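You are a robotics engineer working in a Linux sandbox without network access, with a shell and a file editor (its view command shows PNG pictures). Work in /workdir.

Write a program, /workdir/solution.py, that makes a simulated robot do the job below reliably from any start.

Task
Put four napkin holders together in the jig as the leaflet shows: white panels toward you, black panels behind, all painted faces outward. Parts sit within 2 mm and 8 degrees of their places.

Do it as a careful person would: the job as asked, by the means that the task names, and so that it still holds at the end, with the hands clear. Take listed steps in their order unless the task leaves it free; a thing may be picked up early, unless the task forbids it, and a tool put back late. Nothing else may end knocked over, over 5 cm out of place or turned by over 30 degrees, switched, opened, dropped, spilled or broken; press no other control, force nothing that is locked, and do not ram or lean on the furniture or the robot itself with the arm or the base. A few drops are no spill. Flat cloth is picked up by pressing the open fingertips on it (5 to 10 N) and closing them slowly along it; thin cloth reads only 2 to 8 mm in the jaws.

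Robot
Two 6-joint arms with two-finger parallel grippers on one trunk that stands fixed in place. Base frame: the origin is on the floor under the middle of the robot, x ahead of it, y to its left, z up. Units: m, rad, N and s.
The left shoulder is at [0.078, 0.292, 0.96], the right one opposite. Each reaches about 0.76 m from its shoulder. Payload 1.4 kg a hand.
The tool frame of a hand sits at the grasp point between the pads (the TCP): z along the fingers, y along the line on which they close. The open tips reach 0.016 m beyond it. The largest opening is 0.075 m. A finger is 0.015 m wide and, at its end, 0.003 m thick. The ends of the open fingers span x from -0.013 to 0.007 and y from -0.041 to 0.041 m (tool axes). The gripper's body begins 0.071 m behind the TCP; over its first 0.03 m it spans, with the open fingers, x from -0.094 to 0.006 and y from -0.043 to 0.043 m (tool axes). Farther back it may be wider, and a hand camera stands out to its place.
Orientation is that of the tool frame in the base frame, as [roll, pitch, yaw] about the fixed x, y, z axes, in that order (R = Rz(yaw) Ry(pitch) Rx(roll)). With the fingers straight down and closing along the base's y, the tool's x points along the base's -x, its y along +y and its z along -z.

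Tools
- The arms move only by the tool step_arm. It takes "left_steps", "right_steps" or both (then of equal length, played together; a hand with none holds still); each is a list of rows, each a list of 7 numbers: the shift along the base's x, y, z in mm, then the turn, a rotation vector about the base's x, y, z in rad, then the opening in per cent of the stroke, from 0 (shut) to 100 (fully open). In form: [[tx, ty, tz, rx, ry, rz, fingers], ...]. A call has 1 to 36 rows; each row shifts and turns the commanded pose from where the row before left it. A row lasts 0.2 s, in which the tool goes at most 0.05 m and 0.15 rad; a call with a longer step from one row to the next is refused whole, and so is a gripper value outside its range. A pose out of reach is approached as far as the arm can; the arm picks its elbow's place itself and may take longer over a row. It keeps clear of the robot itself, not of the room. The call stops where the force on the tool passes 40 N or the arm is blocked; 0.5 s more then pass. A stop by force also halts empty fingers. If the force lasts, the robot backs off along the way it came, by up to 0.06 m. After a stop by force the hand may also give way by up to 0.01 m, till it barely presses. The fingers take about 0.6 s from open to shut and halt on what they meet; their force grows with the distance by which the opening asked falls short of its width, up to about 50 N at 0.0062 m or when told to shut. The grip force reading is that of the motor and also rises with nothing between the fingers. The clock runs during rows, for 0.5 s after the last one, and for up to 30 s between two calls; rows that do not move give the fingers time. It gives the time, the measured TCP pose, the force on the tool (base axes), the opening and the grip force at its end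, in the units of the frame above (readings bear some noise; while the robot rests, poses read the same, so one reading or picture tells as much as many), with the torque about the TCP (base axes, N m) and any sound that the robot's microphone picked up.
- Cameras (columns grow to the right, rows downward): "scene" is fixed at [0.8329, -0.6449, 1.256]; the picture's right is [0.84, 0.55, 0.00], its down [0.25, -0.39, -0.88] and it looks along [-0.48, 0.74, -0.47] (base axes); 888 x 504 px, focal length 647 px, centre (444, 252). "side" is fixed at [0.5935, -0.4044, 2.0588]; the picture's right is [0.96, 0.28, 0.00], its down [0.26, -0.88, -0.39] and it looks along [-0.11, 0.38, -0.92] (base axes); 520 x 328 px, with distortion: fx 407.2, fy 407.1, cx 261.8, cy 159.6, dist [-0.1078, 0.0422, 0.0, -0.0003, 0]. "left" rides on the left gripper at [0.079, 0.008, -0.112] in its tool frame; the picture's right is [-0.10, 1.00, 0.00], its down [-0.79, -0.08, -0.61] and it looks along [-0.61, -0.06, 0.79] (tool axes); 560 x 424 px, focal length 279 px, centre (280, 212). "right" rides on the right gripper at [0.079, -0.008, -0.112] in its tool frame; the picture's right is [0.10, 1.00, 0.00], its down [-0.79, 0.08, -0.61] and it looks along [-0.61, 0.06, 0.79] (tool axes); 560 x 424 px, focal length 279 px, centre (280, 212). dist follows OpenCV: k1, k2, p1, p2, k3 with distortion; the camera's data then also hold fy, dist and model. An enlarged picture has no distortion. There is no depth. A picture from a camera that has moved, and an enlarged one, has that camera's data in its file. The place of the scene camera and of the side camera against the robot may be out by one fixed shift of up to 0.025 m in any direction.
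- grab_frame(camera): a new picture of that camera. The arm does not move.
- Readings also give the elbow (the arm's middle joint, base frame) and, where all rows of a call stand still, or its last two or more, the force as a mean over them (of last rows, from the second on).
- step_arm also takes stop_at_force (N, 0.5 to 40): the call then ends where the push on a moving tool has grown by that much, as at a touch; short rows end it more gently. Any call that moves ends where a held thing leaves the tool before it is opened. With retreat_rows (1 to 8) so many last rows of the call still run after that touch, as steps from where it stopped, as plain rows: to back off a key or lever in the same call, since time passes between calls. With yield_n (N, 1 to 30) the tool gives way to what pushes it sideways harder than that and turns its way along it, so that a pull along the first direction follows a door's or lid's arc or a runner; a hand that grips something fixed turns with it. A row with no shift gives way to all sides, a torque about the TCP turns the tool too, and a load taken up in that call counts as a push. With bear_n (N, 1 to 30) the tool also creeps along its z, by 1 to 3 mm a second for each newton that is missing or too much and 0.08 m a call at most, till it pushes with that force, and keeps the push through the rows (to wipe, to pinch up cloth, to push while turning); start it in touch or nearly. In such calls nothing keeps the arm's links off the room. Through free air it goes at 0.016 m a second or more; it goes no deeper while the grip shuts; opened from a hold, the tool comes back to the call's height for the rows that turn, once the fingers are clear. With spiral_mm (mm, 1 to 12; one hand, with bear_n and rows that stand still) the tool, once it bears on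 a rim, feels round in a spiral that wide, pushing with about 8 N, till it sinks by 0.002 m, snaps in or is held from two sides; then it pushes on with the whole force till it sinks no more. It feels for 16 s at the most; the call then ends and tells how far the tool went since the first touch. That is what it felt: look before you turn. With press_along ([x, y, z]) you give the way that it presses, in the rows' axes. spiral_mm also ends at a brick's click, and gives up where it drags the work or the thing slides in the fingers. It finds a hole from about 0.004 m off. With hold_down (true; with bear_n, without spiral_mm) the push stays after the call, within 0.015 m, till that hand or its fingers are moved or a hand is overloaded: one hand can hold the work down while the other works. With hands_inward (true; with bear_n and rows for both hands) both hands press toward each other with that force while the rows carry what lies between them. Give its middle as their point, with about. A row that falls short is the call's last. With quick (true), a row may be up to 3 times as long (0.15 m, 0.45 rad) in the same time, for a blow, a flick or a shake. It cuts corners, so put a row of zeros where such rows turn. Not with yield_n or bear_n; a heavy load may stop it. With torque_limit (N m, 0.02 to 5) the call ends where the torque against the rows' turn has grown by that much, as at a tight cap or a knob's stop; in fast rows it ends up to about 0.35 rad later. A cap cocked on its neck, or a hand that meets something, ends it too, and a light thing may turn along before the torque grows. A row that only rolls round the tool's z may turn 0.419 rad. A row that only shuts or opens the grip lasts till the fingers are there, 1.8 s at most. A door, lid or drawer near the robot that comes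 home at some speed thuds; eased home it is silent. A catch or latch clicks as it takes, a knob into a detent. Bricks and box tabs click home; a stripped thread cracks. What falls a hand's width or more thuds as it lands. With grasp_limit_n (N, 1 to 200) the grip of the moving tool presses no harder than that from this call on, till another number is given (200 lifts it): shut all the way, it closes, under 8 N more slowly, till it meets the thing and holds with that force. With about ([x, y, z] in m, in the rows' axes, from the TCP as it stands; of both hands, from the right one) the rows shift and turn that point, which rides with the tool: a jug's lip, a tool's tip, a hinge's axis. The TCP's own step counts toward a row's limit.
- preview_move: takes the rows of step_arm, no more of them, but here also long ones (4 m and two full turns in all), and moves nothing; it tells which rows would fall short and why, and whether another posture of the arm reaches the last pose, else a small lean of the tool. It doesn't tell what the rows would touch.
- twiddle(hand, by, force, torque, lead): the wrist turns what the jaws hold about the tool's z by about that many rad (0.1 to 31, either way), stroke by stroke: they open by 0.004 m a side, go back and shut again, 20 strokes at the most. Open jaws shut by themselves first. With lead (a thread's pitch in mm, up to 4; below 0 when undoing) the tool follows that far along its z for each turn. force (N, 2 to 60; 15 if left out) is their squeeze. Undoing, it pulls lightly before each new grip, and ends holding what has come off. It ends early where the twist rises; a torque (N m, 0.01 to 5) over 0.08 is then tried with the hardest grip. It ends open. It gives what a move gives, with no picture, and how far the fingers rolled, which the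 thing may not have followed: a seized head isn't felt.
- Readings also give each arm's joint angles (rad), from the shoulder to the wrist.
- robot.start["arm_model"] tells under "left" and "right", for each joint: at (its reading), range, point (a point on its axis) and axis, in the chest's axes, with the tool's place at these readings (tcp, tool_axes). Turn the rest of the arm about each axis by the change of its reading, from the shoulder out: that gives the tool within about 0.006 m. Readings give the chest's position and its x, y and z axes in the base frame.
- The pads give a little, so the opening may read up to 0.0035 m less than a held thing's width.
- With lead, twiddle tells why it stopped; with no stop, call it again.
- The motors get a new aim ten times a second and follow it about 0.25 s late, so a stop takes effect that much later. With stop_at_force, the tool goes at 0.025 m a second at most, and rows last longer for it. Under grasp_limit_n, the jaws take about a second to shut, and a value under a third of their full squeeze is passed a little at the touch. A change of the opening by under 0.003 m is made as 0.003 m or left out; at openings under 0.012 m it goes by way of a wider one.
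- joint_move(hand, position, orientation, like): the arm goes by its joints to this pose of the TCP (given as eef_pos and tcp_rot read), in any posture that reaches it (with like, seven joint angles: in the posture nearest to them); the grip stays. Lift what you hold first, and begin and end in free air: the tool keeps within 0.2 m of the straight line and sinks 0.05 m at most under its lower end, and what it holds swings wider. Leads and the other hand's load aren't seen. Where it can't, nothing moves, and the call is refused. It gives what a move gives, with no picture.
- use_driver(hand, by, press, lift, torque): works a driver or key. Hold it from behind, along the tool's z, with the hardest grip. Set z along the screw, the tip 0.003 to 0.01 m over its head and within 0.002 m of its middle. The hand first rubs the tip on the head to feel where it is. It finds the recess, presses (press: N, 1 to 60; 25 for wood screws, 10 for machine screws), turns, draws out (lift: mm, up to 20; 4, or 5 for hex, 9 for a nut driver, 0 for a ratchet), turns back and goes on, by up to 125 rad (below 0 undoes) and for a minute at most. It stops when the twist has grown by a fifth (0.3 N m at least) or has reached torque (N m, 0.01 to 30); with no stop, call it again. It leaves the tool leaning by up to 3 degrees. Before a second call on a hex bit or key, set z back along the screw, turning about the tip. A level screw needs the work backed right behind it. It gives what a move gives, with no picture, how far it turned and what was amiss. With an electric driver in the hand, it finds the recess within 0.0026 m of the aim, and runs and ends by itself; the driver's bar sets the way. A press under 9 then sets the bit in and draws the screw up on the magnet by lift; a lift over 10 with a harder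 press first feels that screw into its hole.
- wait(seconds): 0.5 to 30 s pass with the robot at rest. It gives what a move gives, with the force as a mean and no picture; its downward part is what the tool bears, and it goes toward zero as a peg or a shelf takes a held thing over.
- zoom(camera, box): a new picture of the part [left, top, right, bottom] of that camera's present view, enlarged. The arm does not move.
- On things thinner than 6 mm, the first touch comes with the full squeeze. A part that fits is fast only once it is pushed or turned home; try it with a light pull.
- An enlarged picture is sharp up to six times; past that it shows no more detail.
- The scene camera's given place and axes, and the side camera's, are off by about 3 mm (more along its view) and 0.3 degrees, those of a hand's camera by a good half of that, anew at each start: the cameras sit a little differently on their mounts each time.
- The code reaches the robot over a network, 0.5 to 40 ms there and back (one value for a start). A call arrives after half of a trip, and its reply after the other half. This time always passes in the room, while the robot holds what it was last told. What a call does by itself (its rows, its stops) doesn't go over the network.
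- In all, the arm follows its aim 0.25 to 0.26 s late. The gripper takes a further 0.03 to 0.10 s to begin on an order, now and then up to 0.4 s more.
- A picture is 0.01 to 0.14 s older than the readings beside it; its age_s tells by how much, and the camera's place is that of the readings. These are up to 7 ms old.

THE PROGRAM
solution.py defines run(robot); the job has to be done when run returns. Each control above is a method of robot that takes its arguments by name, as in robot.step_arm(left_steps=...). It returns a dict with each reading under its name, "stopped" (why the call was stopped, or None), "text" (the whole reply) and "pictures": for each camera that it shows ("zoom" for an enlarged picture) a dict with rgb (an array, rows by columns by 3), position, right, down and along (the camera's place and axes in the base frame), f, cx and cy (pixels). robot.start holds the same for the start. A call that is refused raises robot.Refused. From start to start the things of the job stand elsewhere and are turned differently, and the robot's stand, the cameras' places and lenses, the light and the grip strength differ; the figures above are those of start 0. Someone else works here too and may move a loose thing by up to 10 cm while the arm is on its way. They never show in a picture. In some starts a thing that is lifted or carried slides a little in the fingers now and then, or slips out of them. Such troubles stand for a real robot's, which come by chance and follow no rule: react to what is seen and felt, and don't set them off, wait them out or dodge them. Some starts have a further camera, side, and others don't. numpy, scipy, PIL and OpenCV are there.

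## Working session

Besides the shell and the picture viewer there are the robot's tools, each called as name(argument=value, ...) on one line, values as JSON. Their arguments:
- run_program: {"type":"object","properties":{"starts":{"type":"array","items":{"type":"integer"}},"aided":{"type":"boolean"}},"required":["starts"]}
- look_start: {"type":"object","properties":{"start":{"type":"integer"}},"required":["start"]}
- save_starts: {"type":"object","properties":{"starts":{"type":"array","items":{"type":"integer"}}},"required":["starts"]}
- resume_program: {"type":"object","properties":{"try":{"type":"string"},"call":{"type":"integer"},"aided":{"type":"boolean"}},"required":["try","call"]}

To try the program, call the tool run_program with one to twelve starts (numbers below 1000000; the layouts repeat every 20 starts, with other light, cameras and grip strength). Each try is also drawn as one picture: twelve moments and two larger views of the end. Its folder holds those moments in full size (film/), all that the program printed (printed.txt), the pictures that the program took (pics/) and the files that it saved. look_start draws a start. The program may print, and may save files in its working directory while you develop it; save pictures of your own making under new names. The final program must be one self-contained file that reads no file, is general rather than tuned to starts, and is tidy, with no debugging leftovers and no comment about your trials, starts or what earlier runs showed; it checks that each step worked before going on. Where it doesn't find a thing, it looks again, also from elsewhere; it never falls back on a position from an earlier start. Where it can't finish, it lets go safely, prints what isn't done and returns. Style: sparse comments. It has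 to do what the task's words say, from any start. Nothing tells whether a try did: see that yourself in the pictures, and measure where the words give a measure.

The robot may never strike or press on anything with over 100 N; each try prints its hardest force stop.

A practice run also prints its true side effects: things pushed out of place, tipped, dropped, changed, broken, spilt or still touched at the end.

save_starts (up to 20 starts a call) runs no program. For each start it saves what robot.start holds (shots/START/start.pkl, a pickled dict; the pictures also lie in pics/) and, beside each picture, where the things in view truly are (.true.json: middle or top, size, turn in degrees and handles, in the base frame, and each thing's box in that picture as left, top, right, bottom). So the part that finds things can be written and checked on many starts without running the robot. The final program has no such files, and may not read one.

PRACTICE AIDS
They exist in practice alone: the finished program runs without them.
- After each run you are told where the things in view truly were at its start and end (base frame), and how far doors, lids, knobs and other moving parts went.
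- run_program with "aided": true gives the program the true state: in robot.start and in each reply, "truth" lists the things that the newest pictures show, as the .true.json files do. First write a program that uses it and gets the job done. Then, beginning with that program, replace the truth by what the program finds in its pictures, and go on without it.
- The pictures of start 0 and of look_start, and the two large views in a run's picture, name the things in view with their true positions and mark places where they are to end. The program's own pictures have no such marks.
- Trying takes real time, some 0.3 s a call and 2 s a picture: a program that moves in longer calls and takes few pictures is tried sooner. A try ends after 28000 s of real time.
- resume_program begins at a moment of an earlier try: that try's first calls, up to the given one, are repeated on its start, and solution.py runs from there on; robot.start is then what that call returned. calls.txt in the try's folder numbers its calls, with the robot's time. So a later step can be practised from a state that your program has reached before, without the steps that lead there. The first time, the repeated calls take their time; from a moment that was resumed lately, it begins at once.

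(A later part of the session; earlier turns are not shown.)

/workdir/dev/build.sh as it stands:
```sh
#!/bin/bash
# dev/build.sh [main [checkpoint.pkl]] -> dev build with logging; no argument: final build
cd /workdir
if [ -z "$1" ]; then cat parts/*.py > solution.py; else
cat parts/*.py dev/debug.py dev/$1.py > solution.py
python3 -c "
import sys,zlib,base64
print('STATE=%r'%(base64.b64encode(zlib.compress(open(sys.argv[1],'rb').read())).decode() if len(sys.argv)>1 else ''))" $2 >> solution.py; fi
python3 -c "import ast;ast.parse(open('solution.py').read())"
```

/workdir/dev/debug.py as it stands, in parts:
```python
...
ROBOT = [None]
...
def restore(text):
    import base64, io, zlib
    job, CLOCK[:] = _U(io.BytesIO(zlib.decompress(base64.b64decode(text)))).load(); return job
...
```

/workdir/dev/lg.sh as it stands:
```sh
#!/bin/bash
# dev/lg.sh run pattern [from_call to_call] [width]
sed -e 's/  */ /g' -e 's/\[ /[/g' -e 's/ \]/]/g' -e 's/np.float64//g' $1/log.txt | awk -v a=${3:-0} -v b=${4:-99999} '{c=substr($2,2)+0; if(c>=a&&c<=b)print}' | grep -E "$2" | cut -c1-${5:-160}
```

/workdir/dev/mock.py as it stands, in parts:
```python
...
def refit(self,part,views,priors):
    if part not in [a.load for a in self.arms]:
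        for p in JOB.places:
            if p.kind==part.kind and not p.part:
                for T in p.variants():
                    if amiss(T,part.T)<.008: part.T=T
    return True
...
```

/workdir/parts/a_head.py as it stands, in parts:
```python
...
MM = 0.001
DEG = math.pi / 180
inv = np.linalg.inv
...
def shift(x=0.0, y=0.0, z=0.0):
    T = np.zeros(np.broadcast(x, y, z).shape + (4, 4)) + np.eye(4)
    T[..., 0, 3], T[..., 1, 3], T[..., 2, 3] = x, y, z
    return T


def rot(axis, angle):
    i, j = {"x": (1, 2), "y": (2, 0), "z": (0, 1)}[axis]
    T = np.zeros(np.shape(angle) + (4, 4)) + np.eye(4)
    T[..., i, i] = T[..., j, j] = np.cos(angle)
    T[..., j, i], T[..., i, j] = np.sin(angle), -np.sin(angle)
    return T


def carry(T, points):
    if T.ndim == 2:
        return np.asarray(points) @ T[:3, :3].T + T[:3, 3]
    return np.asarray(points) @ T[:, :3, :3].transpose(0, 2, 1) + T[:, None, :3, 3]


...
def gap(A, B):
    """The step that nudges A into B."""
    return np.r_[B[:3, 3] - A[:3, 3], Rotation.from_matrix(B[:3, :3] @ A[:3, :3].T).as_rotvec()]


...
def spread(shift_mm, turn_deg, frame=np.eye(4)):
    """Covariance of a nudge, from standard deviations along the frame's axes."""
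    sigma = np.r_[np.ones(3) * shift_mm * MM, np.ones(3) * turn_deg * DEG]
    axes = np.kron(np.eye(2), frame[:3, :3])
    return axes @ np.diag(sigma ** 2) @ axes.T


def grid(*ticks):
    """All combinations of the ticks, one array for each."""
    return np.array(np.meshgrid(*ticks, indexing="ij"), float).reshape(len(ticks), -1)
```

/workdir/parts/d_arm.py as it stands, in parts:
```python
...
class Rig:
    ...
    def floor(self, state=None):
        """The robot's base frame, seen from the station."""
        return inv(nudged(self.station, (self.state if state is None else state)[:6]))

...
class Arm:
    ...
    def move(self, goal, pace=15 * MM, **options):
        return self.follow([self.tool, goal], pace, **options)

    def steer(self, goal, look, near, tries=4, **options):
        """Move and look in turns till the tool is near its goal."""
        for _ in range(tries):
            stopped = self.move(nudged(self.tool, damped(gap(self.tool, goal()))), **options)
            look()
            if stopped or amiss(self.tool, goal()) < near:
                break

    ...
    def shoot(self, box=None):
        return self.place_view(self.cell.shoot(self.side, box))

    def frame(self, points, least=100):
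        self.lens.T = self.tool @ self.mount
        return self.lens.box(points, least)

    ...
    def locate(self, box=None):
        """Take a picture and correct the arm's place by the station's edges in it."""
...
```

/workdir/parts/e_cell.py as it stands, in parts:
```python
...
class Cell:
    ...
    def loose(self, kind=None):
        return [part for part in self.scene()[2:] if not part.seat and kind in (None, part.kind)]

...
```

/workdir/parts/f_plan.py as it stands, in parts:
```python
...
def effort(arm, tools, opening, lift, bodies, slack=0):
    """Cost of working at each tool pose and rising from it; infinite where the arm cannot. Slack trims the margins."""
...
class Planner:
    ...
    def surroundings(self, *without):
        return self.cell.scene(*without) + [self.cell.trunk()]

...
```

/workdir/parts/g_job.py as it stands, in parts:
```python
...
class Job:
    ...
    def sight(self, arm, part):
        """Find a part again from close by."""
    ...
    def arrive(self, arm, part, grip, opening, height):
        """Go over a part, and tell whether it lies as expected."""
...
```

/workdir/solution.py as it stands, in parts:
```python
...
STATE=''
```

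```bash
cd /workdir; dev/lg.sh runs/015_start14 "CHOOSE|PICK|INSERT|HAND_OVER|STAGE|DRAG|LAND|FINAL|INSPECT|SETBACK|STOP" 0 9999 150
```

```text
 80.0 c26 CHOOSE base [-65.11 -50.68 22.44 0.02 -0.15 23.48] [(-179.4), (-179.6), (40.4), (-59.6)] ('left', array([-3.6 , 0. , 12.31, 0. , 167. , 0.])
 80.0 c26 PICK left base 
 100.6 c47 INSERT left base
 116.7 c63 FINAL err [-0.63 0.58 -0.01 -0.01 -0.13 -0.01]
 116.7 c63 CHOOSE base [96.93 -16.47 21.63 -0.87 -0.71 93.46] [(-179.4), (40.6), (-59.6)] ('left', array([-5.34, 0. , 12.49, 0. , 160.5 , 0.]), array(
 116.7 c63 PICK left base 
 138.2 c82 INSERT left base
 164.1 c98 FINAL err [0.57 0.48 -0.1 0.09 -0.18 0.15]
 164.1 c98 CHOOSE base [-369.65 137.94 7.64 0.19 -0.03 94.3] [(40.2), (-59.5)] ('left', array([-3.6 , 0. , 12.31, 0. , 167. , 0.]), array([0.46]))
 164.1 c98 PICK left base 
 184.9 c120 INSERT left base
 206.6 c135 FINAL err [-0.75 0.53 0.56 -0.19 0.07 -0.08]
 206.6 c135 CHOOSE base [467.05 -17.19 5.56 -0.03 0.21 86.12] [(41.0)] None
 206.6 c135 DRAG base
 242.5 c159 SETBACK a base part is no longer where it was
 251.1 c163 CHOOSE base [465.83 -21.48 7.57 -0.76 -0.26 85.76] [(40.6)] None
 251.1 c163 DRAG base
 273.3 c176 SETBACK a base part is no longer where it was
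 282.8 c180 CHOOSE base [465.98 -23.32 8.4 0.31 0.59 85.91] [(40.7)] None
 282.8 c180 DRAG base
 304.2 c193 SETBACK a base part is no longer where it was
 311.7 c196 CHOOSE base [463.61 -51. 6.57 1.1 1.66 79.38] [(-37.8)] ('right', array([-47.41, 0. , 11.01, 0. , 134.5 , 0.]), array([22.17]))
 311.7 c196 PICK right base 
 329.7 c211 STAGE right
 353.1 c221 CHOOSE base [120.51 -135.33 6.02 -0.13 -0.2 15.17] [(-59.0)] ('left', array([-15.41, 0. , 11.01, 0. , 134.5 , 0.]), array([1.01]))
 353.1 c221 PICK left base 
 386.0 c242 INSERT left base
 405.7 c259 FINAL err [0.42 -0.41 -0.07 0.04 -0.05 0.01]
 405.7 c259 CHOOSE black [230. 72. 11.5 0. 0. 0.] [(87.1), (62.2), (19.1), (-24.0)] ('left', array([0., 0., 57., 0., 120., 0.]), array([40.79]))
 405.7 c259 PICK left black 
 422.4 c271 HAND_OVER left 
 455.0 c284 SETBACK the black part is not to be made out in the hand
 455.0 c284 HAND_OVER left 
 501.6 c303 HAND_OVER right 
 550.1 c328 INSERT left black
 591.3 c349 LAND [0.87 0.55 5.05 0.22 0.6 -0.15]
 595.7 c352 LAND [-0.11 0.16 0.1 0.25 0.2 -0.14]
 599.6 c356 FINAL err [0.01 -0.12 0.16 -4.63 -0.04 -0.06]
 599.6 c356 CHOOSE black [230. 24. 11.5 0. 0. 0.] [(87.1), (62.2), (19.1)] ('left', array([0. , 0. , 57. , 0. , 127.5, 0.]), array([40.69]))
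 599.6 c356 PICK left black 
 634.7 c380 HAND_OVER left 
 676.1 c401 HAND_OVER right 
 722.3 c426 INSERT left black
 765.6 c450 LAND [0.32 -0.17 0.22 -0.13 0. -0.16]
 769.5 c454 FINAL err [0.27 -0.11 0.16 0.02 -0.01 -0.12]
 769.5 c454 CHOOSE white [-230. 72. 11.5 0. 0. 0.] [(0.7), (0.6), (0.6), (0.5)] ('left', array([0. , 0. , 57. , 0. , 157.5, 0.]), array([0.51]))
 769.5 c454 PICK left white 
 804.7 c471 INSERT left white
 829.9 c488 LAND [-0.68 -0.18 0.08 -0.56 0. -0.12]
 834.1 c492 FINAL err [-0.64 -0.25 0.09 -1.08 0.03 -0.08]
 834.1 c492 CHOOSE white [-230. 24. 11.5 0. 0. 0.] [(1.9), (0.8), (0.7)] ('left', array([0. , 0. , 57. , 0. , 157.5, 0.]), array([0.65]))
 834.1 c492 PICK left white 
 865.5 c510 INSERT left white
 896.5 c532 LAND [0.27 0.41 0.14 -0.19 0.14 -0.02]
 900.4 c536 FINAL err [0.36 0.48 0.28 -4.12 0.03 -0.15]
 900.4 c536 CHOOSE black [230. -24. 11.5 0. 0. 0.] [(87.8), (62.2)] ('left', array([0. , 0. , 57. , 0. , 127.5, 0.]), array([40.63]))
 900.4 c536 PICK left black 
 928.6 c552 HAND_OVER left 
 974.5 c577 HAND_OVER right 
1017.0 c598 INSERT left black
1059.4 c620 LAND [0.1 -0.3 -0.04 -0.28 -0.2 -0.23]
1063.5 c624 FINAL err [-0.07 -0.02 0.05 0.67 -0.04 -0.02]
1063.5 c624 CHOOSE black [230. -72. 11.5 0. 0. 0.] [(87.1)] ('right', array([-38. , 0. , 57. , 166.3 , 0. , 68.88]), array([22.33]))
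1063.5 c624 PICK right black 
1092.6 c640 HAND_OVER right 
1134.3 c660 INSERT left black
1172.4 c682 LAND [0.4 0.03 0.3 0.02 -0.07 0.19]
1176.2 c686 FINAL err [0.54 0.14 0.34 -2.41 0.07 0.27]
1176.2 c686 CHOOSE white [-230. -24. 11.5 0. 0. 0.] [(0.7), (0.6)] ('left', array([0. , 0. , 57. , 0. , 172.5, 0.]), array([0.61]))
1176.2 c686 PICK left white 
1204.9 c700 INSERT left white
1233.4 c719 LAND [-0.07 0.56 5.13 0.26 -0.04 -0.08]
1237.7 c722 LAND [0.03 0.36 5.29 0.21 -0.04 -0.09]
1242.0 c725 LAND [-0.41 0.21 5.1 0.05 0.34 -0.18]
1246.3 c728 LAND [-0.33 0.03 0.71 0.06 0.77 -0.02]
1252.1 c735 FINAL err [-0.17 -0. 0.27 0.17 -0.02 0.13]
1252.1 c735 CHOOSE white [-230. -72. 11.5 0. 0. 0.] [(1.2)] ('left', array([0. , 0. , 57. , 0. , 172.5, 0.]), array([1.17]))
1252.1 c735 PICK left white 
1283.4 c750 INSERT left white
1313.5 c769 LAND [-0.43 -0.5 0.09 -0.04 -0.11 -0.25]
1317.3 c773 FINAL err [-0.51 -0.17 0.05 0.35 0.02 0.16]
1358.2 c786 INSPECT white front right True [-0.5 -0.46 0.7 0.42 0.13 0.19]
1358.2 c786 INSPECT white front left True [-0.2 0.13 0.34 0.21 0.12 0.19]
1358.2 c786 INSPECT black front right True [-0.49 -0.39 0.51 -4.6 -0.15 0.07]
1358.2 c786 INSPECT black front left True [-0.11 0.06 0.13 0.29 0.18 0.34]
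1358.2 c786 INSPECT white back right True [0.4 0.59 0.26 -4.1 0.02 -0.41]
1358.2 c786 INSPECT white back left True [-0.57 -0.39 -0.12 -1.2 0.31 -0.15]
1358.2 c786 INSPECT black back right True [0.36 0.35 0.36 0.18 0.25 -0.16]
1358.2 c786 INSPECT black back left True [-0.02 -0.41 0.19 -1.45 -0.11 -0.26]
1358.2 c786 INSPECT base front right True [-0.25 0.1 0.03 0.11 0.08 -0.18]
1358.2 c786 INSPECT base front left True [-0.14 0.6 0.04 0.12 -0.07 -0.13]
1358.2 c786 INSPECT base back right True [-0.23 -0.41 -0.07 0.4 -0.27 -0.21]
1358.2 c786 INSPECT base back left True [-0.05 0.29 0.03 0.36 0.05 -0.13]
```

```bash
cd /workdir
for r in 015_start14 015_start18; do dev/lg.sh runs/$r "LAND|FINAL|cmd" 0 9999 170 | grep -B4 FINAL | grep -E "LAND|FINAL|cmd \[0. 0. 0. 0|cmd \[-?0. -?0. -?0. -?0" | tail -24 | cut -d' ' -f2-; echo; done; dev/lg.sh runs/015_start18 "INSPECT|SETBACK"
```

```text
595.7 c352 LAND [-0.11 0.16 0.1 0.25 0.2 -0.14]
597.9 c353 l 3 cmd [0. 0. 0. 0. 0. 0.] got [-0.4 -0.1 -2.1 -0.3 0. 0.] F [-1. -0. 0.] open 12.2 
599.6 c356 FINAL err [0.01 -0.12 0.16 -4.63 -0.04 -0.06]
765.6 c450 LAND [0.32 -0.17 0.22 -0.13 0. -0.16]
767.8 c451 l 3 cmd [0. 0. 0. 0. 0. 0.] got [0.2 0.1 -1.6 0.3 -0. -0.1] F [-2. -1. 1.] open 12.2 
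769.5 c454 FINAL err [0.27 -0.11 0.16 0.02 -0.01 -0.12]
829.9 c488 LAND [-0.68 -0.18 0.08 -0.56 0. -0.12]
832.1 c489 l 3 cmd [0. 0. 0. 0. 0. 0.] got [0.1 -0.6 -2.9 -0. 0.3 -0.1] F [-0. -0. -0.] open 12.2 
834.1 c492 FINAL err [-0.64 -0.25 0.09 -1.08 0.03 -0.08]
896.5 c532 LAND [0.27 0.41 0.14 -0.19 0.14 -0.02]
898.5 c533 l 3 cmd [0. 0. 0. 0. 0. 0.] got [-0.4 -0.6 -0.9 -0.1 0.1 0.] F [-0. -1. 1.] open 12.2 
900.4 c536 FINAL err [0.36 0.48 0.28 -4.12 0.03 -0.15]
c620 LAND [0.1 -0.3 -0.04 -0.28 -0.2 -0.23]
c621 l 3 cmd [0. 0. 0. 0. 0. 0.] got [0. -0.6 -3.1 -0.1 0.2 -0.] F [-0. 0. 0.] open 12.2 
c624 FINAL err [-0.07 -0.02 0.05 0.67 -0.04 -0.02]
c682 LAND [0.4 0.03 0.3 0.02 -0.07 0.19]
c683 l 3 cmd [0. 0. 0. 0. 0. 0.] got [-0.5 -0.1 -0.9 0. 0.1 0.1] F [-0. -0. 1.] open 11.8 
c686 FINAL err [0.54 0.14 0.34 -2.41 0.07 0.27]
c728 LAND [-0.33 0.03 0.71 0.06 0.77 -0.02]
c732 l 3 cmd [0. 0. 0. 0. 0. 0.] got [0.2 -0.9 -5.1 -0.1 0. -0.] F [1. -0. -0.] open 11.8 
c735 FINAL err [-0.17 -0. 0.27 0.17 -0.02 0.13]
c769 LAND [-0.43 -0.5 0.09 -0.04 -0.11 -0.25]
c770 l 3 cmd [0. 0. 0. 0. 0. 0.] got [-0.5 0.3 -1.1 0.3 0.1 0.4] F [-3. -0. -1.] open 11.8 
c773 FINAL err [-0.51 -0.17 0.05 0.35 0.02 0.16]

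482.6 c321 LAND [0.06 0.09 0.45 0.23 -0.21 -0.24]
484.7 c322 r 3 cmd [0. 0. 0. 0. 0. 0.] got [-0.2 -0. -0.1 0. 0.1 0.4] F [-1. 2. 0.] open 12.2 
486.4 c325 FINAL err [-0.09 0.29 0.11 -2.03 0.02 -0.13]
556.8 c365 LAND [0.72 0.22 0.03 -0.19 0.02 0.08]
558.9 c366 r 3 cmd [0. 0. 0. 0. 0. 0.] got [0.8 0.4 -1.8 0.3 -0.1 -0.] F [-0. 1. 0.] open 12.2 
560.6 c369 FINAL err [0.73 0.31 0.04 0.07 0.06 -0.01]
627.0 c406 LAND [0.42 0.1 -0.47 0.18 0.06 -0.12]
628.9 c407 r 3 cmd [0. 0. 0. 0. 0. 0.] got [0.3 -1.9 -2.6 -0.2 0.1 -0.] F [-1. -4. 1.] open 12.2 
630.8 c410 FINAL err [0.27 0.22 0.19 -0.21 -0.01 -0.11]
703.4 c446 LAND [0.01 0.08 0.43 0.23 0.03 0.06]
705.7 c447 r 3 cmd [0. 0. 0. 0. 0. 0.] got [-0.1 0. -1.3 -0.1 0.1 -0.] F [-1. -1. 2.] open 12.2 
707.4 c450 FINAL err [-0.04 -0.05 0.05 -1.19 0.04 0.15]
794.9 c494 LAND [0.15 -0.41 0.49 -0.25 -0.04 0.59]
796.9 c495 r 3 cmd [0. 0. 0. 0. 0. 0.] got [-0.3 -1.3 -2.5 -0.2 0.3 0.] F [-1. -2. 0.] open 12.2 
798.9 c498 FINAL err [0.35 0.27 0.6 0.2 -0.03 -0.18]
881.2 c549 LAND [0.23 0.17 0.5 0.33 -0.16 0.06]
883.4 c550 r 3 cmd [0. 0. 0. 0. 0. 0.] got [1.3 -0.5 -3.3 -0.1 -0.5 -0.] F [1. 1. 0.] open 12.2 
885.3 c553 FINAL err [0.03 -0.01 0.53 3.67 -0.03 0.02]
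956.1 c591 LAND [0.19 -0.88 0.7 -0.06 -0.02 -0.21]
958.2 c592 r 3 cmd [0. 0. 0. 0. 0. 0.] got [-0.3 -0.1 -1.2 -0.1 0.1 0.] F [-0. 0. 2.] open 12.2 
959.9 c595 FINAL err [-0.45 -1.38 1.2 -0.5 0.07 0.08]
c653 LAND [0.33 -0.66 0.78 0.3 -0.13 -0.29]
c654 r 3 cmd [0. 0. 0. 0. 0. 0.] got [-0. -0.2 -1.7 -0.1 -0. -0.] F [0. -0. 1.] open 12.2 
c657 FINAL err [0.4 -0.36 0.73 0.29 -0.02 -0.14]

 959.9 c595 SETBACK the white part does not sit
1070.2 c667 INSPECT white front right True [0.5 -0.4 0.74 0.15 0.18 -0.29]
1070.2 c667 INSPECT white front left True [0.19 -0.2 0.4 3.33 0.15 0.14]
1070.2 c667 INSPECT black front right True [0.27 -0.31 0.53 -0.03 -0.03 -0.1]
1070.2 c667 INSPECT black front left True [-0.11 0.42 0.43 0.04 -0.13 -0.07]
1070.2 c667 INSPECT white back right True [0.2 0.05 0.82 0.21 -0.19 -0.4]
1070.2 c667 INSPECT white back left True [0.47 -0.05 0.58 0.1 0.05 0.1]
1070.2 c667 INSPECT black back right True [-0.19 0.24 0.14 0.01 0.06 0.07]
1070.2 c667 INSPECT black back left True [0.3 -0.56 -0.19 -1.21 -0.36 -0.19]
1070.2 c667 INSPECT base front right True [0.5 -0.19 -0.1 -0.72 -0.53 -0.22]
1070.2 c667 INSPECT base front left True [-0.23 -0.03 0.22 1.16 -0.03 -0.1]
1070.2 c667 INSPECT base back right True [0.52 -0.61 0.11 0.55 0.29 0.05]
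1070.2 c667 INSPECT base back left True [0.38 -0.43 0.03 0.01 0.07 -0.03]
```

```bash
cd /workdir; dev/lg.sh runs/015_start14 "cmd|TEXT|fit|SETB" 135 196 260 | cut -d' ' -f2- | grep -v "^c1[3-4][0-9] fit"
```

```text
206.6 c135 fit base ['l135z'] 0.99 211 moved [-0.09 -0.09 -0.3 0.87 -0.3 0.01] at [63.25 -45.47 18.06 -0.19 0.07 -0.08] o117
217.2 c136 l 33 cmd [-332.8 73.5 231.5 3.5 -2.9 67.2] got [-335.4 91.3 234.5 2.8 -4.6 67.2] F [1. 2. 3.] open 58.8 
219.2 c137 r 3 cmd [0. 0. 0. 0. 0. 0.] got [0.1 -0.1 0. -0. 0.1 0.3] F [0. 0. 0.] open 0.0 
231.7 c139 r 57 cmd [182.8 475.7 -246. -4.6 -55.8 94.8] got [202.2 469.8 -252.2 -11.6 -54.1 95.3] F [-1. 1. 1.] open 0.0 
232.7 c140 r 2 cmd [0.1 -1.6 -1.7 -0.2 -0.1 0.2] got [0.3 -2.8 -4. -0.4 -0. 0.1] F [1. 3. -0.] open 0.0 
232.7 c142 fit base ['r142z'] 0.84 296 moved [0.72 -0.36 1.56 0.71 -0.63 -0.18] at [467.78 -17.55 7.12 0.07 -0.83 85.93] o119
234.0 c143 r 2 cmd [1.4 -2.8 -22.7 0.5 -0.8 -0.6] got [1. -2.3 -22.1 0.3 -0.8 -0.5] F [-2. -4. 1.] open 0.0 
234.0 c145 fit base ['r145z'] 0.79 242 moved [-0.05 0.01 -0.19 0.03 0.01 -0.04] at [467.72 -17.53 6.93 0.1 -0.84 85.89] o121
235.0 c146 r 1 cmd [0.3 -0.9 -1.1 0.2 -0. -0.1] got [-0.5 -1.7 -3.8 0.3 -0.2 -0.] F [3. 5. -2.] open 0.0 
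235.0 c148 fit base ['r148z'] 0.78 235 moved [0.45 -0.49 0.67 -0.06 -0.01 -0.03] at [468.17 -18.02 7.6 0.05 -0.81 85.86] o123
236.1 c149 r 1 cmd [1. 0.2 3.7 -0. 0. -0.1] got [1.7 0.7 4.3 -0. -0. -0.1] F [-2. -4. 1.] open 0.0 
236.1 c151 fit base ['r151z'] 0.79 243 moved [-0.67 0.16 -1.47 -0.07 0.14 0.05] at [467.5 -17.85 6.13 0.09 -0.65 85.91] o125
237.1 c152 r 1 cmd [0.1 -0.7 -2.1 -0.1 0.1 -0.1] got [-0.7 -2. -1.9 -0.2 0. -0.] F [1. 4. -1.] open 0.0 
237.1 c154 fit base ['r154z'] 0.76 230 moved [0.66 -0.15 1.36 0.05 -0.18 -0.07] at [468.16 -18. 7.49 -0. -0.82 85.84] o127
239.0 c155 r 5 cmd [0. 0. 0. 0. 0. 0.] got [2.3 3.6 -6.1 1.2 -0.7 0.] F [-1. -1. 3.] open 0.0 {'bear_n': 4, 'press_along': [0, 0, -1]}
239.0 c155 TEXT ... ht_elbow: [0.329, -0.234, 1.02] right joints allow a turn about the tool's z of: [3.316, -0.698] chest position: [-0.0002, 0.0001, 0.96] chest axes: [[1.0, 0.0, 0.0], [0.0, 1.0, 0.0], [0.0, 0.0, 1.0]]
241.3 c156 r 9 cmd [-10. -70.1 -0.4 -0.1 -0.1 -0.] got [-1.9 -56.9 -3.7 3.7 -3.9 0.3] F [1. 1. 5.] open 0.0 {'bear_n': 4, 'press_along': [0, 0, -1]}
241.3 c156 TEXT ... : [0.317, -0.25, 1.0659] right joints allow a turn about the tool's z of: [3.491, -0.698] chest position: [-0.0003, 0.0001, 0.96] chest axes: [[1.0, 0.0, 0.0001], [0.0, 1.0, 0.0], [-0.0001, 0.0, 1.0]]
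242.5 c157 r 3 cmd [-0.2 -0.3 39.8 -0. 0. 0.] got [-10.5 -17. 11.8 -4.9 4. -1.] F [2. 3. -3.] open 0.0 
242.5 c159 fit base ['r159z'] 0.08 25 moved [6.72 -0.51 1.74 0.1 -1.5 -0.4] at [461.62 -86.64 6.84 -1.04 -1.28 85.72] o129
242.5 c159 fit base ['r159z'] 0.03 10 moved [0.45 -0.03 0.08 0.08 -0.05 -0.48] at [455.35 -86.16 5.18 0.02 -0.1 85.64] o130
242.5 c159 SETBACK a base part is no longer where it was
244.6 c160 r 6 cmd [-0.2 -0.3 44.8 -0. 0. 0.] got [-0.1 -0.7 45.4 -0.1 0.4 0.1] F [0. -1. -1.] open 0.0 
250.1 c161 r 24 cmd [-47.1 -15.8 67.9 -41.8 -9.3 23.5] got [-48.1 -12.9 69.8 -40.9 -8. 24.7] F [-2. -6. -0.] open 0.0 
251.1 c162 r 2 cmd [-0.2 -2.7 -1.3 -0.3 -0.3 0.1] got [-1. -4.2 -3.1 -0.7 -0.2 0.2] F [1. 3. 1.] open 0.0 
251.1 c163 fit base ['r163'] 1.00 102 moved [-0.17 -1.48 1.19 -0.27 -0.81 0.78] at [465.87 -21.05 6.19 -0.82 -0.46 85.78] o132
251.1 c163 fit base ['r163'] 1.00 102 moved [-0.05 -0.44 1.38 -0.09 0.17 -0.02] at [465.83 -21.48 7.57 -0.76 -0.26 85.76] o133
263.9 c165 r 38 cmd [57.2 66.3 5.3 97.2 52.4 -115.7] got [60.5 61.5 5.3 82.8 58.7 -122.7] F [-0. -1. 1.] open 0.0 
266.8 c166 r 12 cmd [11.2 21.9 -88.2 19.4 20.9 -23.1] got [11. 22. -89.4 19.9 19.8 -23.8] F [-0. -0. 0.] open 0.0 
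266.8 c168 fit base ['r168z'] 0.80 297 moved [0.41 0.89 -1.37 0.23 0.33 0.14] at [466.24 -20.6 6.2 -0.33 -0.16 85.9] o135
268.0 c169 r 2 cmd [1.9 -2.5 -29.4 -0.1 0.6 -0.4] got [1.9 -3.9 -30.1 -0.3 0.5 -0.5] F [-3. -5. 1.] open 0.0 
268.0 c171 fit base ['r171z'] 0.87 229 moved [0.17 -0.13 -0.17 0. 0.02 -0.08] at [466.4 -20.73 6.04 -0.31 -0.15 85.82] o137
269.8 c172 r 5 cmd [0. 0. 0. 0. 0. 0.] got [2.7 3.4 -6. 1.2 -0.9 -0.] F [-3. -5. 5.] open 0.0 {'bear_n': 4, 'press_along': [0, 0, -1]}
269.8 c172 TEXT ... [0.3338, -0.2671, 1.023] right joints allow a turn about the tool's z of: [0.698, -3.316] chest position: [-0.0003, 0.0001, 0.96] chest axes: [[1.0, 0.0, 0.0001], [0.0, 1.0, 0.0], [-0.0001, 0.0, 1.0]]
272.2 c173 r 9 cmd [-10.2 -70.1 -0.4 -0.1 -0.1 -0.] got [-3.3 -54.3 -4. 5.7 -2.1 -0.3] F [1. 3. 5.] open 0.0 {'bear_n': 4, 'press_along': [0, 0, -1]}
272.2 c173 TEXT ... , -0.2849, 1.067] right joints allow a turn about the tool's z of: [0.698, -3.316] chest position: [-0.0003, 0.0001, 0.96] chest axes: [[1.0, 0.0, 0.0001], [0.0, 1.0, -0.0001], [-0.0001, 0.0001, 1.0]]
273.3 c174 r 3 cmd [-0.2 -0.2 39.8 -0. 0. 0.] got [-11.3 -18.8 11.5 -6.2 3.6 0.1] F [2. 2. -1.] open 0.0 
273.3 c176 fit base ['r176z'] 0.21 48 moved [-0.23 1.63 2.37 0.87 -3.15 2.69] at [453.44 -88.79 7.47 -1.67 -3.2 88.42] o139
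273.3 c176 fit base ['r176z'] 0.07 20 moved [-0.23 1.61 9.43 3.55 15.91 -8.83] at [453.44 -88.81 14.53 14.47 9.96 76.32] o140
273.3 c176 SETBACK a base part is no longer where it was
275.4 c177 r 6 cmd [-0.2 -0.2 44.9 -0. 0. 0.] got [0.8 -0.3 42. -0.4 0. -0.1] F [-0. -0. -1.] open 0.0 
281.8 c178 r 28 cmd [1.8 -49.5 69. 1.2 46.9 -20.7] got [-1.9 -51.8 70.8 2.7 45.9 -22.2] F [-3. -2. -1.] open 0.0 
282.8 c179 r 2 cmd [0.8 0.5 1.2 0.4 0.7 -0.3] got [1.9 1.1 4.6 0.6 0.7 -0.4] F [4. 3. 1.] open 0.0 
282.8 c180 fit base ['r180'] 1.00 87 moved [-0.89 -0.16 2.76 0.32 1.09 0.94] at [466.04 -23.07 7.76 1.07 0.64 85.94] o142
282.8 c180 fit base ['r180'] 1.00 87 moved [-0.06 -0.25 0.63 -0.47 -0.51 -0.03] at [465.98 -23.32 8.4 0.31 0.59 85.91] o143
296.7 c182 r 45 cmd [-3. 113.1 -89.3 -26.2 -111.5 137.8] got [5.2 111.5 -91.6 -40.9 -98.6 143.4] F [-0. 0. 1.] open 0.0 
297.6 c183 r 2 cmd [0.1 1. -0.7 -0.6 -0.2 0.7] got [0.9 1.2 -1.7 -0.7 -0.4 0.8] F [-4. -4. -1.] open 0.0 
297.6 c185 fit base ['r185z'] 0.84 272 moved [0.7 0.75 -2.27 0.42 -0.79 -0.16] at [466.68 -22.57 6.12 0.05 -0.37 85.75] o145
298.9 c186 r 2 cmd [-1.6 2.8 -26.4 0.9 -0.6 -0.1] got [-2.8 3. -25.2 0.6 -0.6 0.4] F [3. 4. -0.] open 0.0 
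298.9 c188 fit base ['r188z'] 0.77 217 moved [0.21 -0.35 0.08 -0.03 -0.01 -0.09] at [466.9 -22.92 6.2 0.02 -0.35 85.66] o147
300.7 c189 r 5 cmd [0. 0. 0. 0. 0. 0.] got [2. 3.7 -6.5 1.1 -0.9 -0.1] F [1. 0. 2.] open 0.0 {'bear_n': 4, 'press_along': [0, 0, -1]}
300.7 c189 TEXT ... lbow: [0.3309, -0.2441, 1.0211] right joints allow a turn about the tool's z of: [3.142, -1.047] chest position: [-0.0002, 0.0001, 0.96] chest axes: [[1.0, 0.0, 0.0], [0.0, 1.0, 0.0], [0.0, 0.0, 1.0]]
303.1 c190 r 9 cmd [15.1 -69. -0.3 -0.1 -0.1 0.] got [19.5 -52.9 -4.2 3.8 -3.2 1.4] F [-0. 3. 5.] open 0.0 {'bear_n': 4, 'press_along': [0, 0, -1]}
303.1 c190 TEXT ... 9, -0.271, 1.064] right joints allow a turn about the tool's z of: [3.142, -0.873] chest position: [-0.0003, 0.0002, 0.96] chest axes: [[1.0, 0.0, 0.0001], [0.0, 1.0, -0.0001], [-0.0001, 0.0001, 1.0]]
304.2 c191 r 3 cmd [-0.2 -0.2 39.9 -0. 0. 0.] got [-9.6 -18.3 15.4 -4.8 3.9 -1.] F [2. 3. -2.] open 0.0 
304.2 c193 fit base ['r193z'] 0.01 2 moved [0.03 0.48 1.26 2.4 -0.38 0.09] at [478.16 -91.78 6.36 1.65 -2.11 85.99] o149
304.2 c193 fit base ['r193z'] 0.43 82 moved [-15.52 10.45 11.45 -0.23 0.98 -6.25] at [462.62 -81.8 16.55 0.54 0.95 79.66] o150
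304.2 c193 SETBACK a base part is no longer where it was
310.8 c194 r 28 cmd [-63.4 -10.7 98.5 -52.8 -29.3 32.] got [-62.1 -8.8 97.8 -51.4 -28.6 34.1] F [1. 2. 1.] open 0.0 
311.7 c195 r 2 cmd [-0.2 -0.2 1.1 -0.5 0.4 0.4] got [-0.8 -0.5 2.7 -0.5 0.4 0.2] F [-0. -2. -1.] open 0.0 
311.7 c196 fit base ['r196'] 1.00 103 moved [0.4 -0.05 1.44 -0.63 1.35 -0.64] at [463.65 -50.81 6.44 0.42 1.56 79.35] o152
311.7 c196 fit base ['r196'] 1.00 103 moved [-0.04 -0.19 0.13 0.42 0.48 0.02] at [463.61 -51. 6.57 1.1 1.66 79.38] o153
```

```bash
cd /workdir; cat > dev/main_x.py <<'E'
def run(robot):
    DUMP["fits"]=False; ROBOT[0]=robot
    job=restore(STATE); cell=job.cell; plan=job.plan
    arm=cell.arms[1]; part=cell.loose("base")[0]
    sgn=1
    for tilt,roll,opening in [(0,0,0),(0,0,.02),(45,0,0),(45,0,.02),(45,180,0),(25,180,0),(25,0,0),(45,90,0),(20,90,0)]:
        best=None
        for heading in np.arange(-180,180,10):
            T=rot("z",heading*DEG)@rot("y",math.pi-tilt*DEG)@rot("z",roll*DEG)
            tips=carry(T,grid((-0.0055,0.0055),(-0.003-opening/2,0.003+opening/2),0.016).T)
            w=np.exp((tips[:,2].min()-tips[:,2])/MM); T[:3,3]=part.T[:3,3]-w@tips/w.sum()
            c=effort(arm,(shift(z=.002)@T)[None],opening,.03,plan.surroundings(part))[0]
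            if best is None or c<best[0]: best=(c,T)
        if not np.isfinite(best[0]): print(tilt,roll,"no"); continue
        grip=inv(part.T)@best[1]
        try:
            job.arrive(arm,part,grip,opening,.03)
            for press in (2,7):
                arm.steer(lambda: shift(z=0.005)@part.T@grip, lambda: job.sight(arm,part), 2.5*MM,2)
                t0=arm.tool; p0=part.T; h=(t0-part.T@grip)[2,3]
                arm.move(shift(z=-h-press*MM)@t0,pace=3*MM); t1=arm.tool; f1=cell.rig.floor()[:3,:3]@cell.reply["right_ft_force"]
                d=np.array([1,0,0])*(0.025 if part.T[0,3]<.13 else -0.025)
                arm.move(shift(*d)@t1,pace=4*MM); t2=arm.tool; f2=cell.rig.floor()[:3,:3]@cell.reply["right_ft_force"]
                arm.move(shift(z=.02+press*MM)@t2)
                arm.locate(); v=arm.shoot(arm.frame(carry(part.T,part.corners),260))
                for share in (1,0,.5):
                    part.T=shift(*d*share)@p0
                    if cell.refit(part,[v],[spread(2,2),spread((7,5,1),(1,1,6))]): break
                else: print("lost")
                print(tilt,roll,opening,press,"down",(gap(t0,t1)*U)[:3].round(1),"of %.1f"%(h*1e3),"tool",(gap(t1,t2)*U)[:3].round(1),"F",f1.round(),f2.round(),"base",(gap(p0,part.T)*U)[[0,1,5]].round(1))
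            arm.move(shift(z=.02)@arm.tool)
        except Setback as e: print("setback",e); break
E
dev/build.sh main_x runs/015_start14/k0221.pkl
```

```text
(no output)
```

resume_program(try="015_start14", call=221)

```text
start 14: the program ran to its end; ended at 525 s after 204 calls; force stops 0; side effects: none; picture: runs/016_start14/film.png
truly, at the start (base frame, m): white panel middle [0.221, 0.264, 0.783], turned -45.0 degrees; white panel middle [0.255, 0.298, 0.783], turned -45.0 degrees; white panel middle [0.289, 0.332, 0.783], turned -45.0 degrees; white panel middle [0.323, 0.366, 0.783], turned -45.0 degrees; white base middle [0.353, 0.161, 0.759], turned -22.0 degrees; white base middle [0.271, 0.511, 0.743], turned -131.0 degrees; black panel middle [0.546, -0.062, 0.783], turned -45.0 degrees; black panel middle [0.58, -0.028, 0.783], turned -45.0 degrees; black panel middle [0.614, 0.006, 0.783], turned -45.0 degrees; black panel middle [0.648, 0.04, 0.783], turned -45.0 degrees; white base middle [0.753, -0.19, 0.743], turned 41.0 degrees; white base middle [0.491, 0.072, 0.759], turned -131.0 degrees; leaflet middle [0.697, 0.302, 0.873], turned -60.0 degrees
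truly, at the end (base frame, m): white panel middle [0.221, 0.264, 0.783], turned -45.0 degrees; white panel middle [0.255, 0.298, 0.783], turned -45.0 degrees; white panel middle [0.289, 0.332, 0.783], turned -45.0 degrees; white panel middle [0.323, 0.366, 0.783], turned -45.0 degrees; white base middle [0.357, 0.166, 0.755], turned -45.0 degrees; white base middle [0.448, 0.075, 0.755], turned 135.0 degrees; black panel middle [0.546, -0.062, 0.783], turned -45.0 degrees; black panel middle [0.58, -0.028, 0.783], turned -45.0 degrees; black panel middle [0.614, 0.006, 0.783], turned -45.0 degrees; black panel middle [0.648, 0.04, 0.783], turned -45.0 degrees; white base middle [0.438, -0.026, 0.743], turned -25.0 degrees; white base middle [0.423, 0.23, 0.755], turned 135.0 degrees; leaflet middle [0.697, 0.302, 0.873], turned -60.0 degrees
0 0 0 2 down [-0.5 -0.4 -8.3] of 6.3 tool [24.1  1.5 -0.1] F [ 0. -1.  1.] [-0. -2.  2.] base [24.1  3.1  0. ]
0 0 0 7 down [-0.8  1.2 -5.7] of 3.5 tool [-19.5   1.8  -0.1] F [-0. -1.  4.] [ 1. -2.  5.] base [-15.3   1.2   0.1]
0 0 0.02 2 down [ 0.4 -0.2 -6.5] of 5.7 tool [24.6  1.1 -0.6] F [-2.  4.  6.] [-1. -1.  3.] base [21.   1.4 -0.1]
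0 0 0.02 7 down [ 1.7 -0.1 -8.7] of 6.2 tool [-17.9   1.3   1. ] F [-2. -3.  9.] [ 3. -0.  5.] base [-13.6  -0.3   0. ]
45 0 0 2 down [-0.5  4.  -6.3] of 6.0 tool [24.8 -4.   0.8] F [-0. -1.  3.] [-1. -1. -1.] base [ 6.2 -4.3  0.2]
45 0 0 7 down [ 1.9  4.6 -8.6] of 6.1 tool [-26.6   0.7   0.3] F [ 0. -0.  3.] [0. 2. 2.] base [-14.6  -3.5  -0.7]
45 0 0.02 2 down [-1.   0.1 -6.4] of 4.9 tool [24.6  2.2  0.5] F [-0. -0.  1.] [-1. -1.  1.] base [16.   3.8  1.5]
45 0 0.02 7 down [-1.   5.1 -8.8] of 6.0 tool [-28.2   2.4   0.3] F [-0.  0.  5.] [-0.  1.  4.] base [-1.8  2.   0.3]
45 180 no
25 180 0 2 down [-0.  -0.4 -5.2] of 5.2 tool [25.6  2.   0.7] F [-0.  0.  4.] [-2.  4.  2.] base [22.5  1.6 -1.5]
25 180 0 7 down [ 2.4  0.  -4.1] of 3.5 tool [-20.4   1.9   0.1] F [-0. -1.  4.] [ 1. -0.  4.] base [-12.5   0.6  -1.4]
25 0 0 2 down [-0.7  0.4 -4.1] of 3.4 tool [-21.2   1.7   0.6] F [-0.  0.  1.] [ 0. -0.  1.] base [-23.3  -2.6  -1.3]
25 0 0 7 down [  0.1   0.2 -10.4] of 8.7 tool [18.1  4.   0.4] F [-1. -6. 10.] [-3. -2.  5.] base [2.4 1.5 0.6]
45 90 0 2 down [-0.2 -0.2 -3.4] of 3.6 tool [24.8 -1.6 -0.6] F [-0.  0.  1.] [-0. -1.  0.] base [ 0.4 -0.1  0.2]
45 90 0 7 down [-1.7  2.3 -9.5] of 5.2 tool [22.2  0.7 -0.2] F [-1. -3.  3.] [-2. -1.  2.] base [ 2.5 -0.6  5.5]
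20 90 0 2 down [ 0.9 -0.  -4.6] of 4.0 tool [25.1 -0.5  0.2] F [-1. -1.  1.] [-0. -1.  1.] base [0.2 0.4 0.2]
20 90 0 7 down [-2.1  2.3 -9.3] of 6.6 tool [17.2  2.4  0.3] F [ 1. -5.  9.] [-3. -3.  5.] base [0.4 0.2 2.8]
```

```bash
cd /workdir; cat > dev/main_x.py <<'E'
def run(robot):
    DUMP["fits"]=False; ROBOT[0]=robot
    job=restore(STATE); cell=job.cell; plan=job.plan
    arm=cell.arms[1]; part=cell.loose("base")[0]
    for tilt,cant,opening in [(50,0,0),(50,0,.012),(50,10,.016),(50,-10,.016),(50,5,.02),(50,20,.008)]:
        best=None
        for heading in np.arange(95,125,5):
            T=rot("z",heading*DEG)@rot("x",cant*DEG)@rot("y",math.pi-tilt*DEG)
            pads=carry(T,[[.0055,opening/2,.016],[.0055,-opening/2,.016]])
            up=pads[np.argmax(pads[:,2])]; lo=pads[np.argmin(pads[:,2])]
            if cant:
                side=np.sign((lo-up)@part.T[:3,0]); spot=carry(part.T,[side*(.05-opening/2),0,0])
            else: spot=part.T[:3,3]; up=pads.mean(0)
            T[:3,3]=spot-up
            c=effort(arm,(shift(z=.002)@T)[None],opening,.03,plan.surroundings(part),1)[0]+abs(heading-105)*.1
            if best is None or c<best[0]: best=(c,T)
        if not np.isfinite(best[0]): print(tilt,cant,"no"); continue
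        grip=inv(part.T)@best[1]
        try:
            job.arrive(arm,part,grip,opening,.03)
            for press in (1.5,1.5,4,4):
                arm.steer(lambda: shift(z=0.005)@part.T@grip, lambda: job.sight(arm,part), 2.5*MM,2)
                t0=arm.tool; p0=part.T; h=(t0-part.T@grip)[2,3]
                arm.move(shift(z=-h-press*MM)@t0,pace=3*MM); t1=arm.tool; f1=cell.rig.floor()[:3,:3]@cell.reply["right_ft_force"]
                d=part.T[:3,1]*np.sign(part.T[1,1])*(0.018 if part.T[1,3]<-.147 else -0.018)
                arm.move(shift(*d)@t1,pace=3*MM); t2=arm.tool; f2=cell.rig.floor()[:3,:3]@cell.reply["right_ft_force"]
                arm.move(shift(z=.02+press*MM)@t2)
                arm.locate(); v=arm.shoot(arm.frame(carry(part.T,part.corners),260))
                for share in (1,0,.5):
                    part.T=shift(*d*share)@p0
                    if cell.refit(part,[v],[spread(2,2),spread((5,6,1),(1,1,8))]): break
                else: print("lost")
                print(tilt,cant,opening,press,"down",(gap(t0,t1)*U)[2].round(1),"of %.1f"%(h*1e3),"tool",(gap(t1,t2)*U)[:3].round(1),"F",f1[2].round(),f2[2].round(),"base",(gap(p0,part.T)*U)[[0,1,5]].round(1))
            arm.move(shift(z=.02)@arm.tool)
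        except Setback as e: print("setback",e); break
E
dev/build.sh main_x runs/015_start14/k0221.pkl
```

```text
(no output)
```

resume_program(try="015_start14", call=221)

```text
start 14: the program ran to its end; ended at 556 s after 297 calls; force stops 0; side effects: none; picture: runs/017_start14/film.png
truly, at the start (base frame, m): white panel middle [0.221, 0.264, 0.783], turned -45.0 degrees; white panel middle [0.255, 0.298, 0.783], turned -45.0 degrees; white panel middle [0.289, 0.332, 0.783], turned -45.0 degrees; white panel middle [0.323, 0.366, 0.783], turned -45.0 degrees; white base middle [0.353, 0.161, 0.759], turned -22.0 degrees; white base middle [0.271, 0.511, 0.743], turned -131.0 degrees; black panel middle [0.546, -0.062, 0.783], turned -45.0 degrees; black panel middle [0.58, -0.028, 0.783], turned -45.0 degrees; black panel middle [0.614, 0.006, 0.783], turned -45.0 degrees; black panel middle [0.648, 0.04, 0.783], turned -45.0 degrees; white base middle [0.753, -0.19, 0.743], turned 41.0 degrees; white base middle [0.491, 0.072, 0.759], turned -131.0 degrees; leaflet middle [0.697, 0.302, 0.873], turned -60.0 degrees
truly, at the end (base frame, m): white panel middle [0.221, 0.264, 0.783], turned -45.0 degrees; white panel middle [0.255, 0.298, 0.783], turned -45.0 degrees; white panel middle [0.289, 0.332, 0.783], turned -45.0 degrees; white panel middle [0.323, 0.366, 0.783], turned -45.0 degrees; white base middle [0.357, 0.166, 0.755], turned -45.0 degrees; white base middle [0.448, 0.075, 0.755], turned 135.0 degrees; black panel middle [0.546, -0.062, 0.783], turned -45.0 degrees; black panel middle [0.58, -0.028, 0.783], turned -45.0 degrees; black panel middle [0.614, 0.006, 0.783], turned -45.0 degrees; black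 panel middle [0.648, 0.04, 0.783], turned -45.0 degrees; white base middle [0.426, -0.028, 0.743], turned -29.0 degrees; white base middle [0.423, 0.23, 0.755], turned 135.0 degrees
50 0 0 1.5 down -5.0 of 5.3 tool [  6.4 -14.5   0.2] F 3.0 0.0 base [ 0.3 -9.5 -0.9]
50 0 0 1.5 down -7.3 of 5.9 tool [  4.2 -16.9   0.1] F 2.0 -1.0 base [ 0.1 -6.8 -0.7]
50 0 0 4 down -7.4 of 5.8 tool [  4.8 -16.7   0.5] F 3.0 0.0 base [-0.2 -8.  -0.4]
50 0 0 4 down -6.6 of 5.2 tool [  3.4 -15.    0.2] F 2.0 0.0 base [ 0.  -7.2 -0.7]
50 0 0.012 1.5 down -4.5 of 4.7 tool [  4.  -16.9  -0.3] F 1.0 -2.0 base [ 0.3 -7.  -0.6]
50 0 0.012 1.5 down -6.6 of 6.1 tool [  3.4 -17.8  -0.8] F 2.0 -2.0 base [ 0.2 -7.6 -0.7]
50 0 0.012 4 down -8.3 of 6.8 tool [  4.1 -16.    0.2] F 3.0 1.0 base [-0.  -7.1 -0.7]
50 0 0.012 4 down -7.7 of 6.4 tool [  3.1 -16.3   0.1] F 2.0 1.0 base [ 0.3 -7.5 -0.7]
50 10 0.016 1.5 down -6.6 of 5.5 tool [  4.  -16.1  -0.3] F 1.0 1.0 base [ 1.5 -7.7  2.1]
50 10 0.016 1.5 down -5.7 of 5.1 tool [  3.7 -18.3  -0.7] F 2.0 -2.0 base [ 3.1 -8.   0.5]
50 10 0.016 4 down -5.9 of 4.9 tool [  2.8 -14.1  -0.3] F 3.0 1.0 base [ 2.6 -8.1  0.4]
50 10 0.016 4 down -6.2 of 5.1 tool [  3.9 -18.5  -1.4] F 2.0 -1.0 base [ 2.4 -7.1  0.4]
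50 -10 0.016 1.5 down -5.5 of 5.0 tool [  3.8 -15.4   1. ] F 1.0 -1.0 base [ 1.6 -5.1  0.1]
50 -10 0.016 1.5 down -7.0 of 6.1 tool [  4.1 -18.1  -1.8] F 2.0 -1.0 base [ 2.2 -5.5  0.1]
50 -10 0.016 4 down -8.6 of 6.5 tool [  5.1 -17.2   0.4] F 3.0 0.0 base [ 1.6 -4.9  0. ]
50 -10 0.016 4 down -8.4 of 6.7 tool [  3.9 -17.5   0.5] F 3.0 0.0 base [ 0.9 -4.7  0. ]
50 5 0.02 1.5 down -6.1 of 4.5 tool [  4.7 -15.9  -0. ] F 1.0 0.0 base [ 2.1 -6.4  0.4]
50 5 0.02 1.5 down -7.0 of 5.8 tool [  5.  -16.6  -0.9] F 2.0 -1.0 base [ 2.7 -8.6  0.3]
50 5 0.02 4 down -7.7 of 6.2 tool [  3.3 -16.2   0.3] F 4.0 1.0 base [ 2.1 -6.8  0.3]
50 5 0.02 4 down -7.6 of 6.0 tool [  4.8 -16.8   0.2] F 2.0 1.0 base [ 2.3 -7.1  0.2]
50 20 0.008 1.5 down -3.8 of 4.2 tool [  4.5 -17.6  -2.6] F 1.0 -1.0 base [ 1.3 -6.5  2.1]
50 20 0.008 1.5 down -5.1 of 4.5 tool [  4.8 -14.1  -0.1] F 1.0 1.0 base [ 2.5 -6.6  0.2]
50 20 0.008 4 down -6.2 of 4.8 tool [  4.3 -17.4   0. ] F 2.0 1.0 base [ 2.8 -7.6  0.3]
50 20 0.008 4 down -7.5 of 5.9 tool [  2.6 -17.3  -0.9] F 3.0 0.0 base [ 3.1 -8.9  0.8]
```

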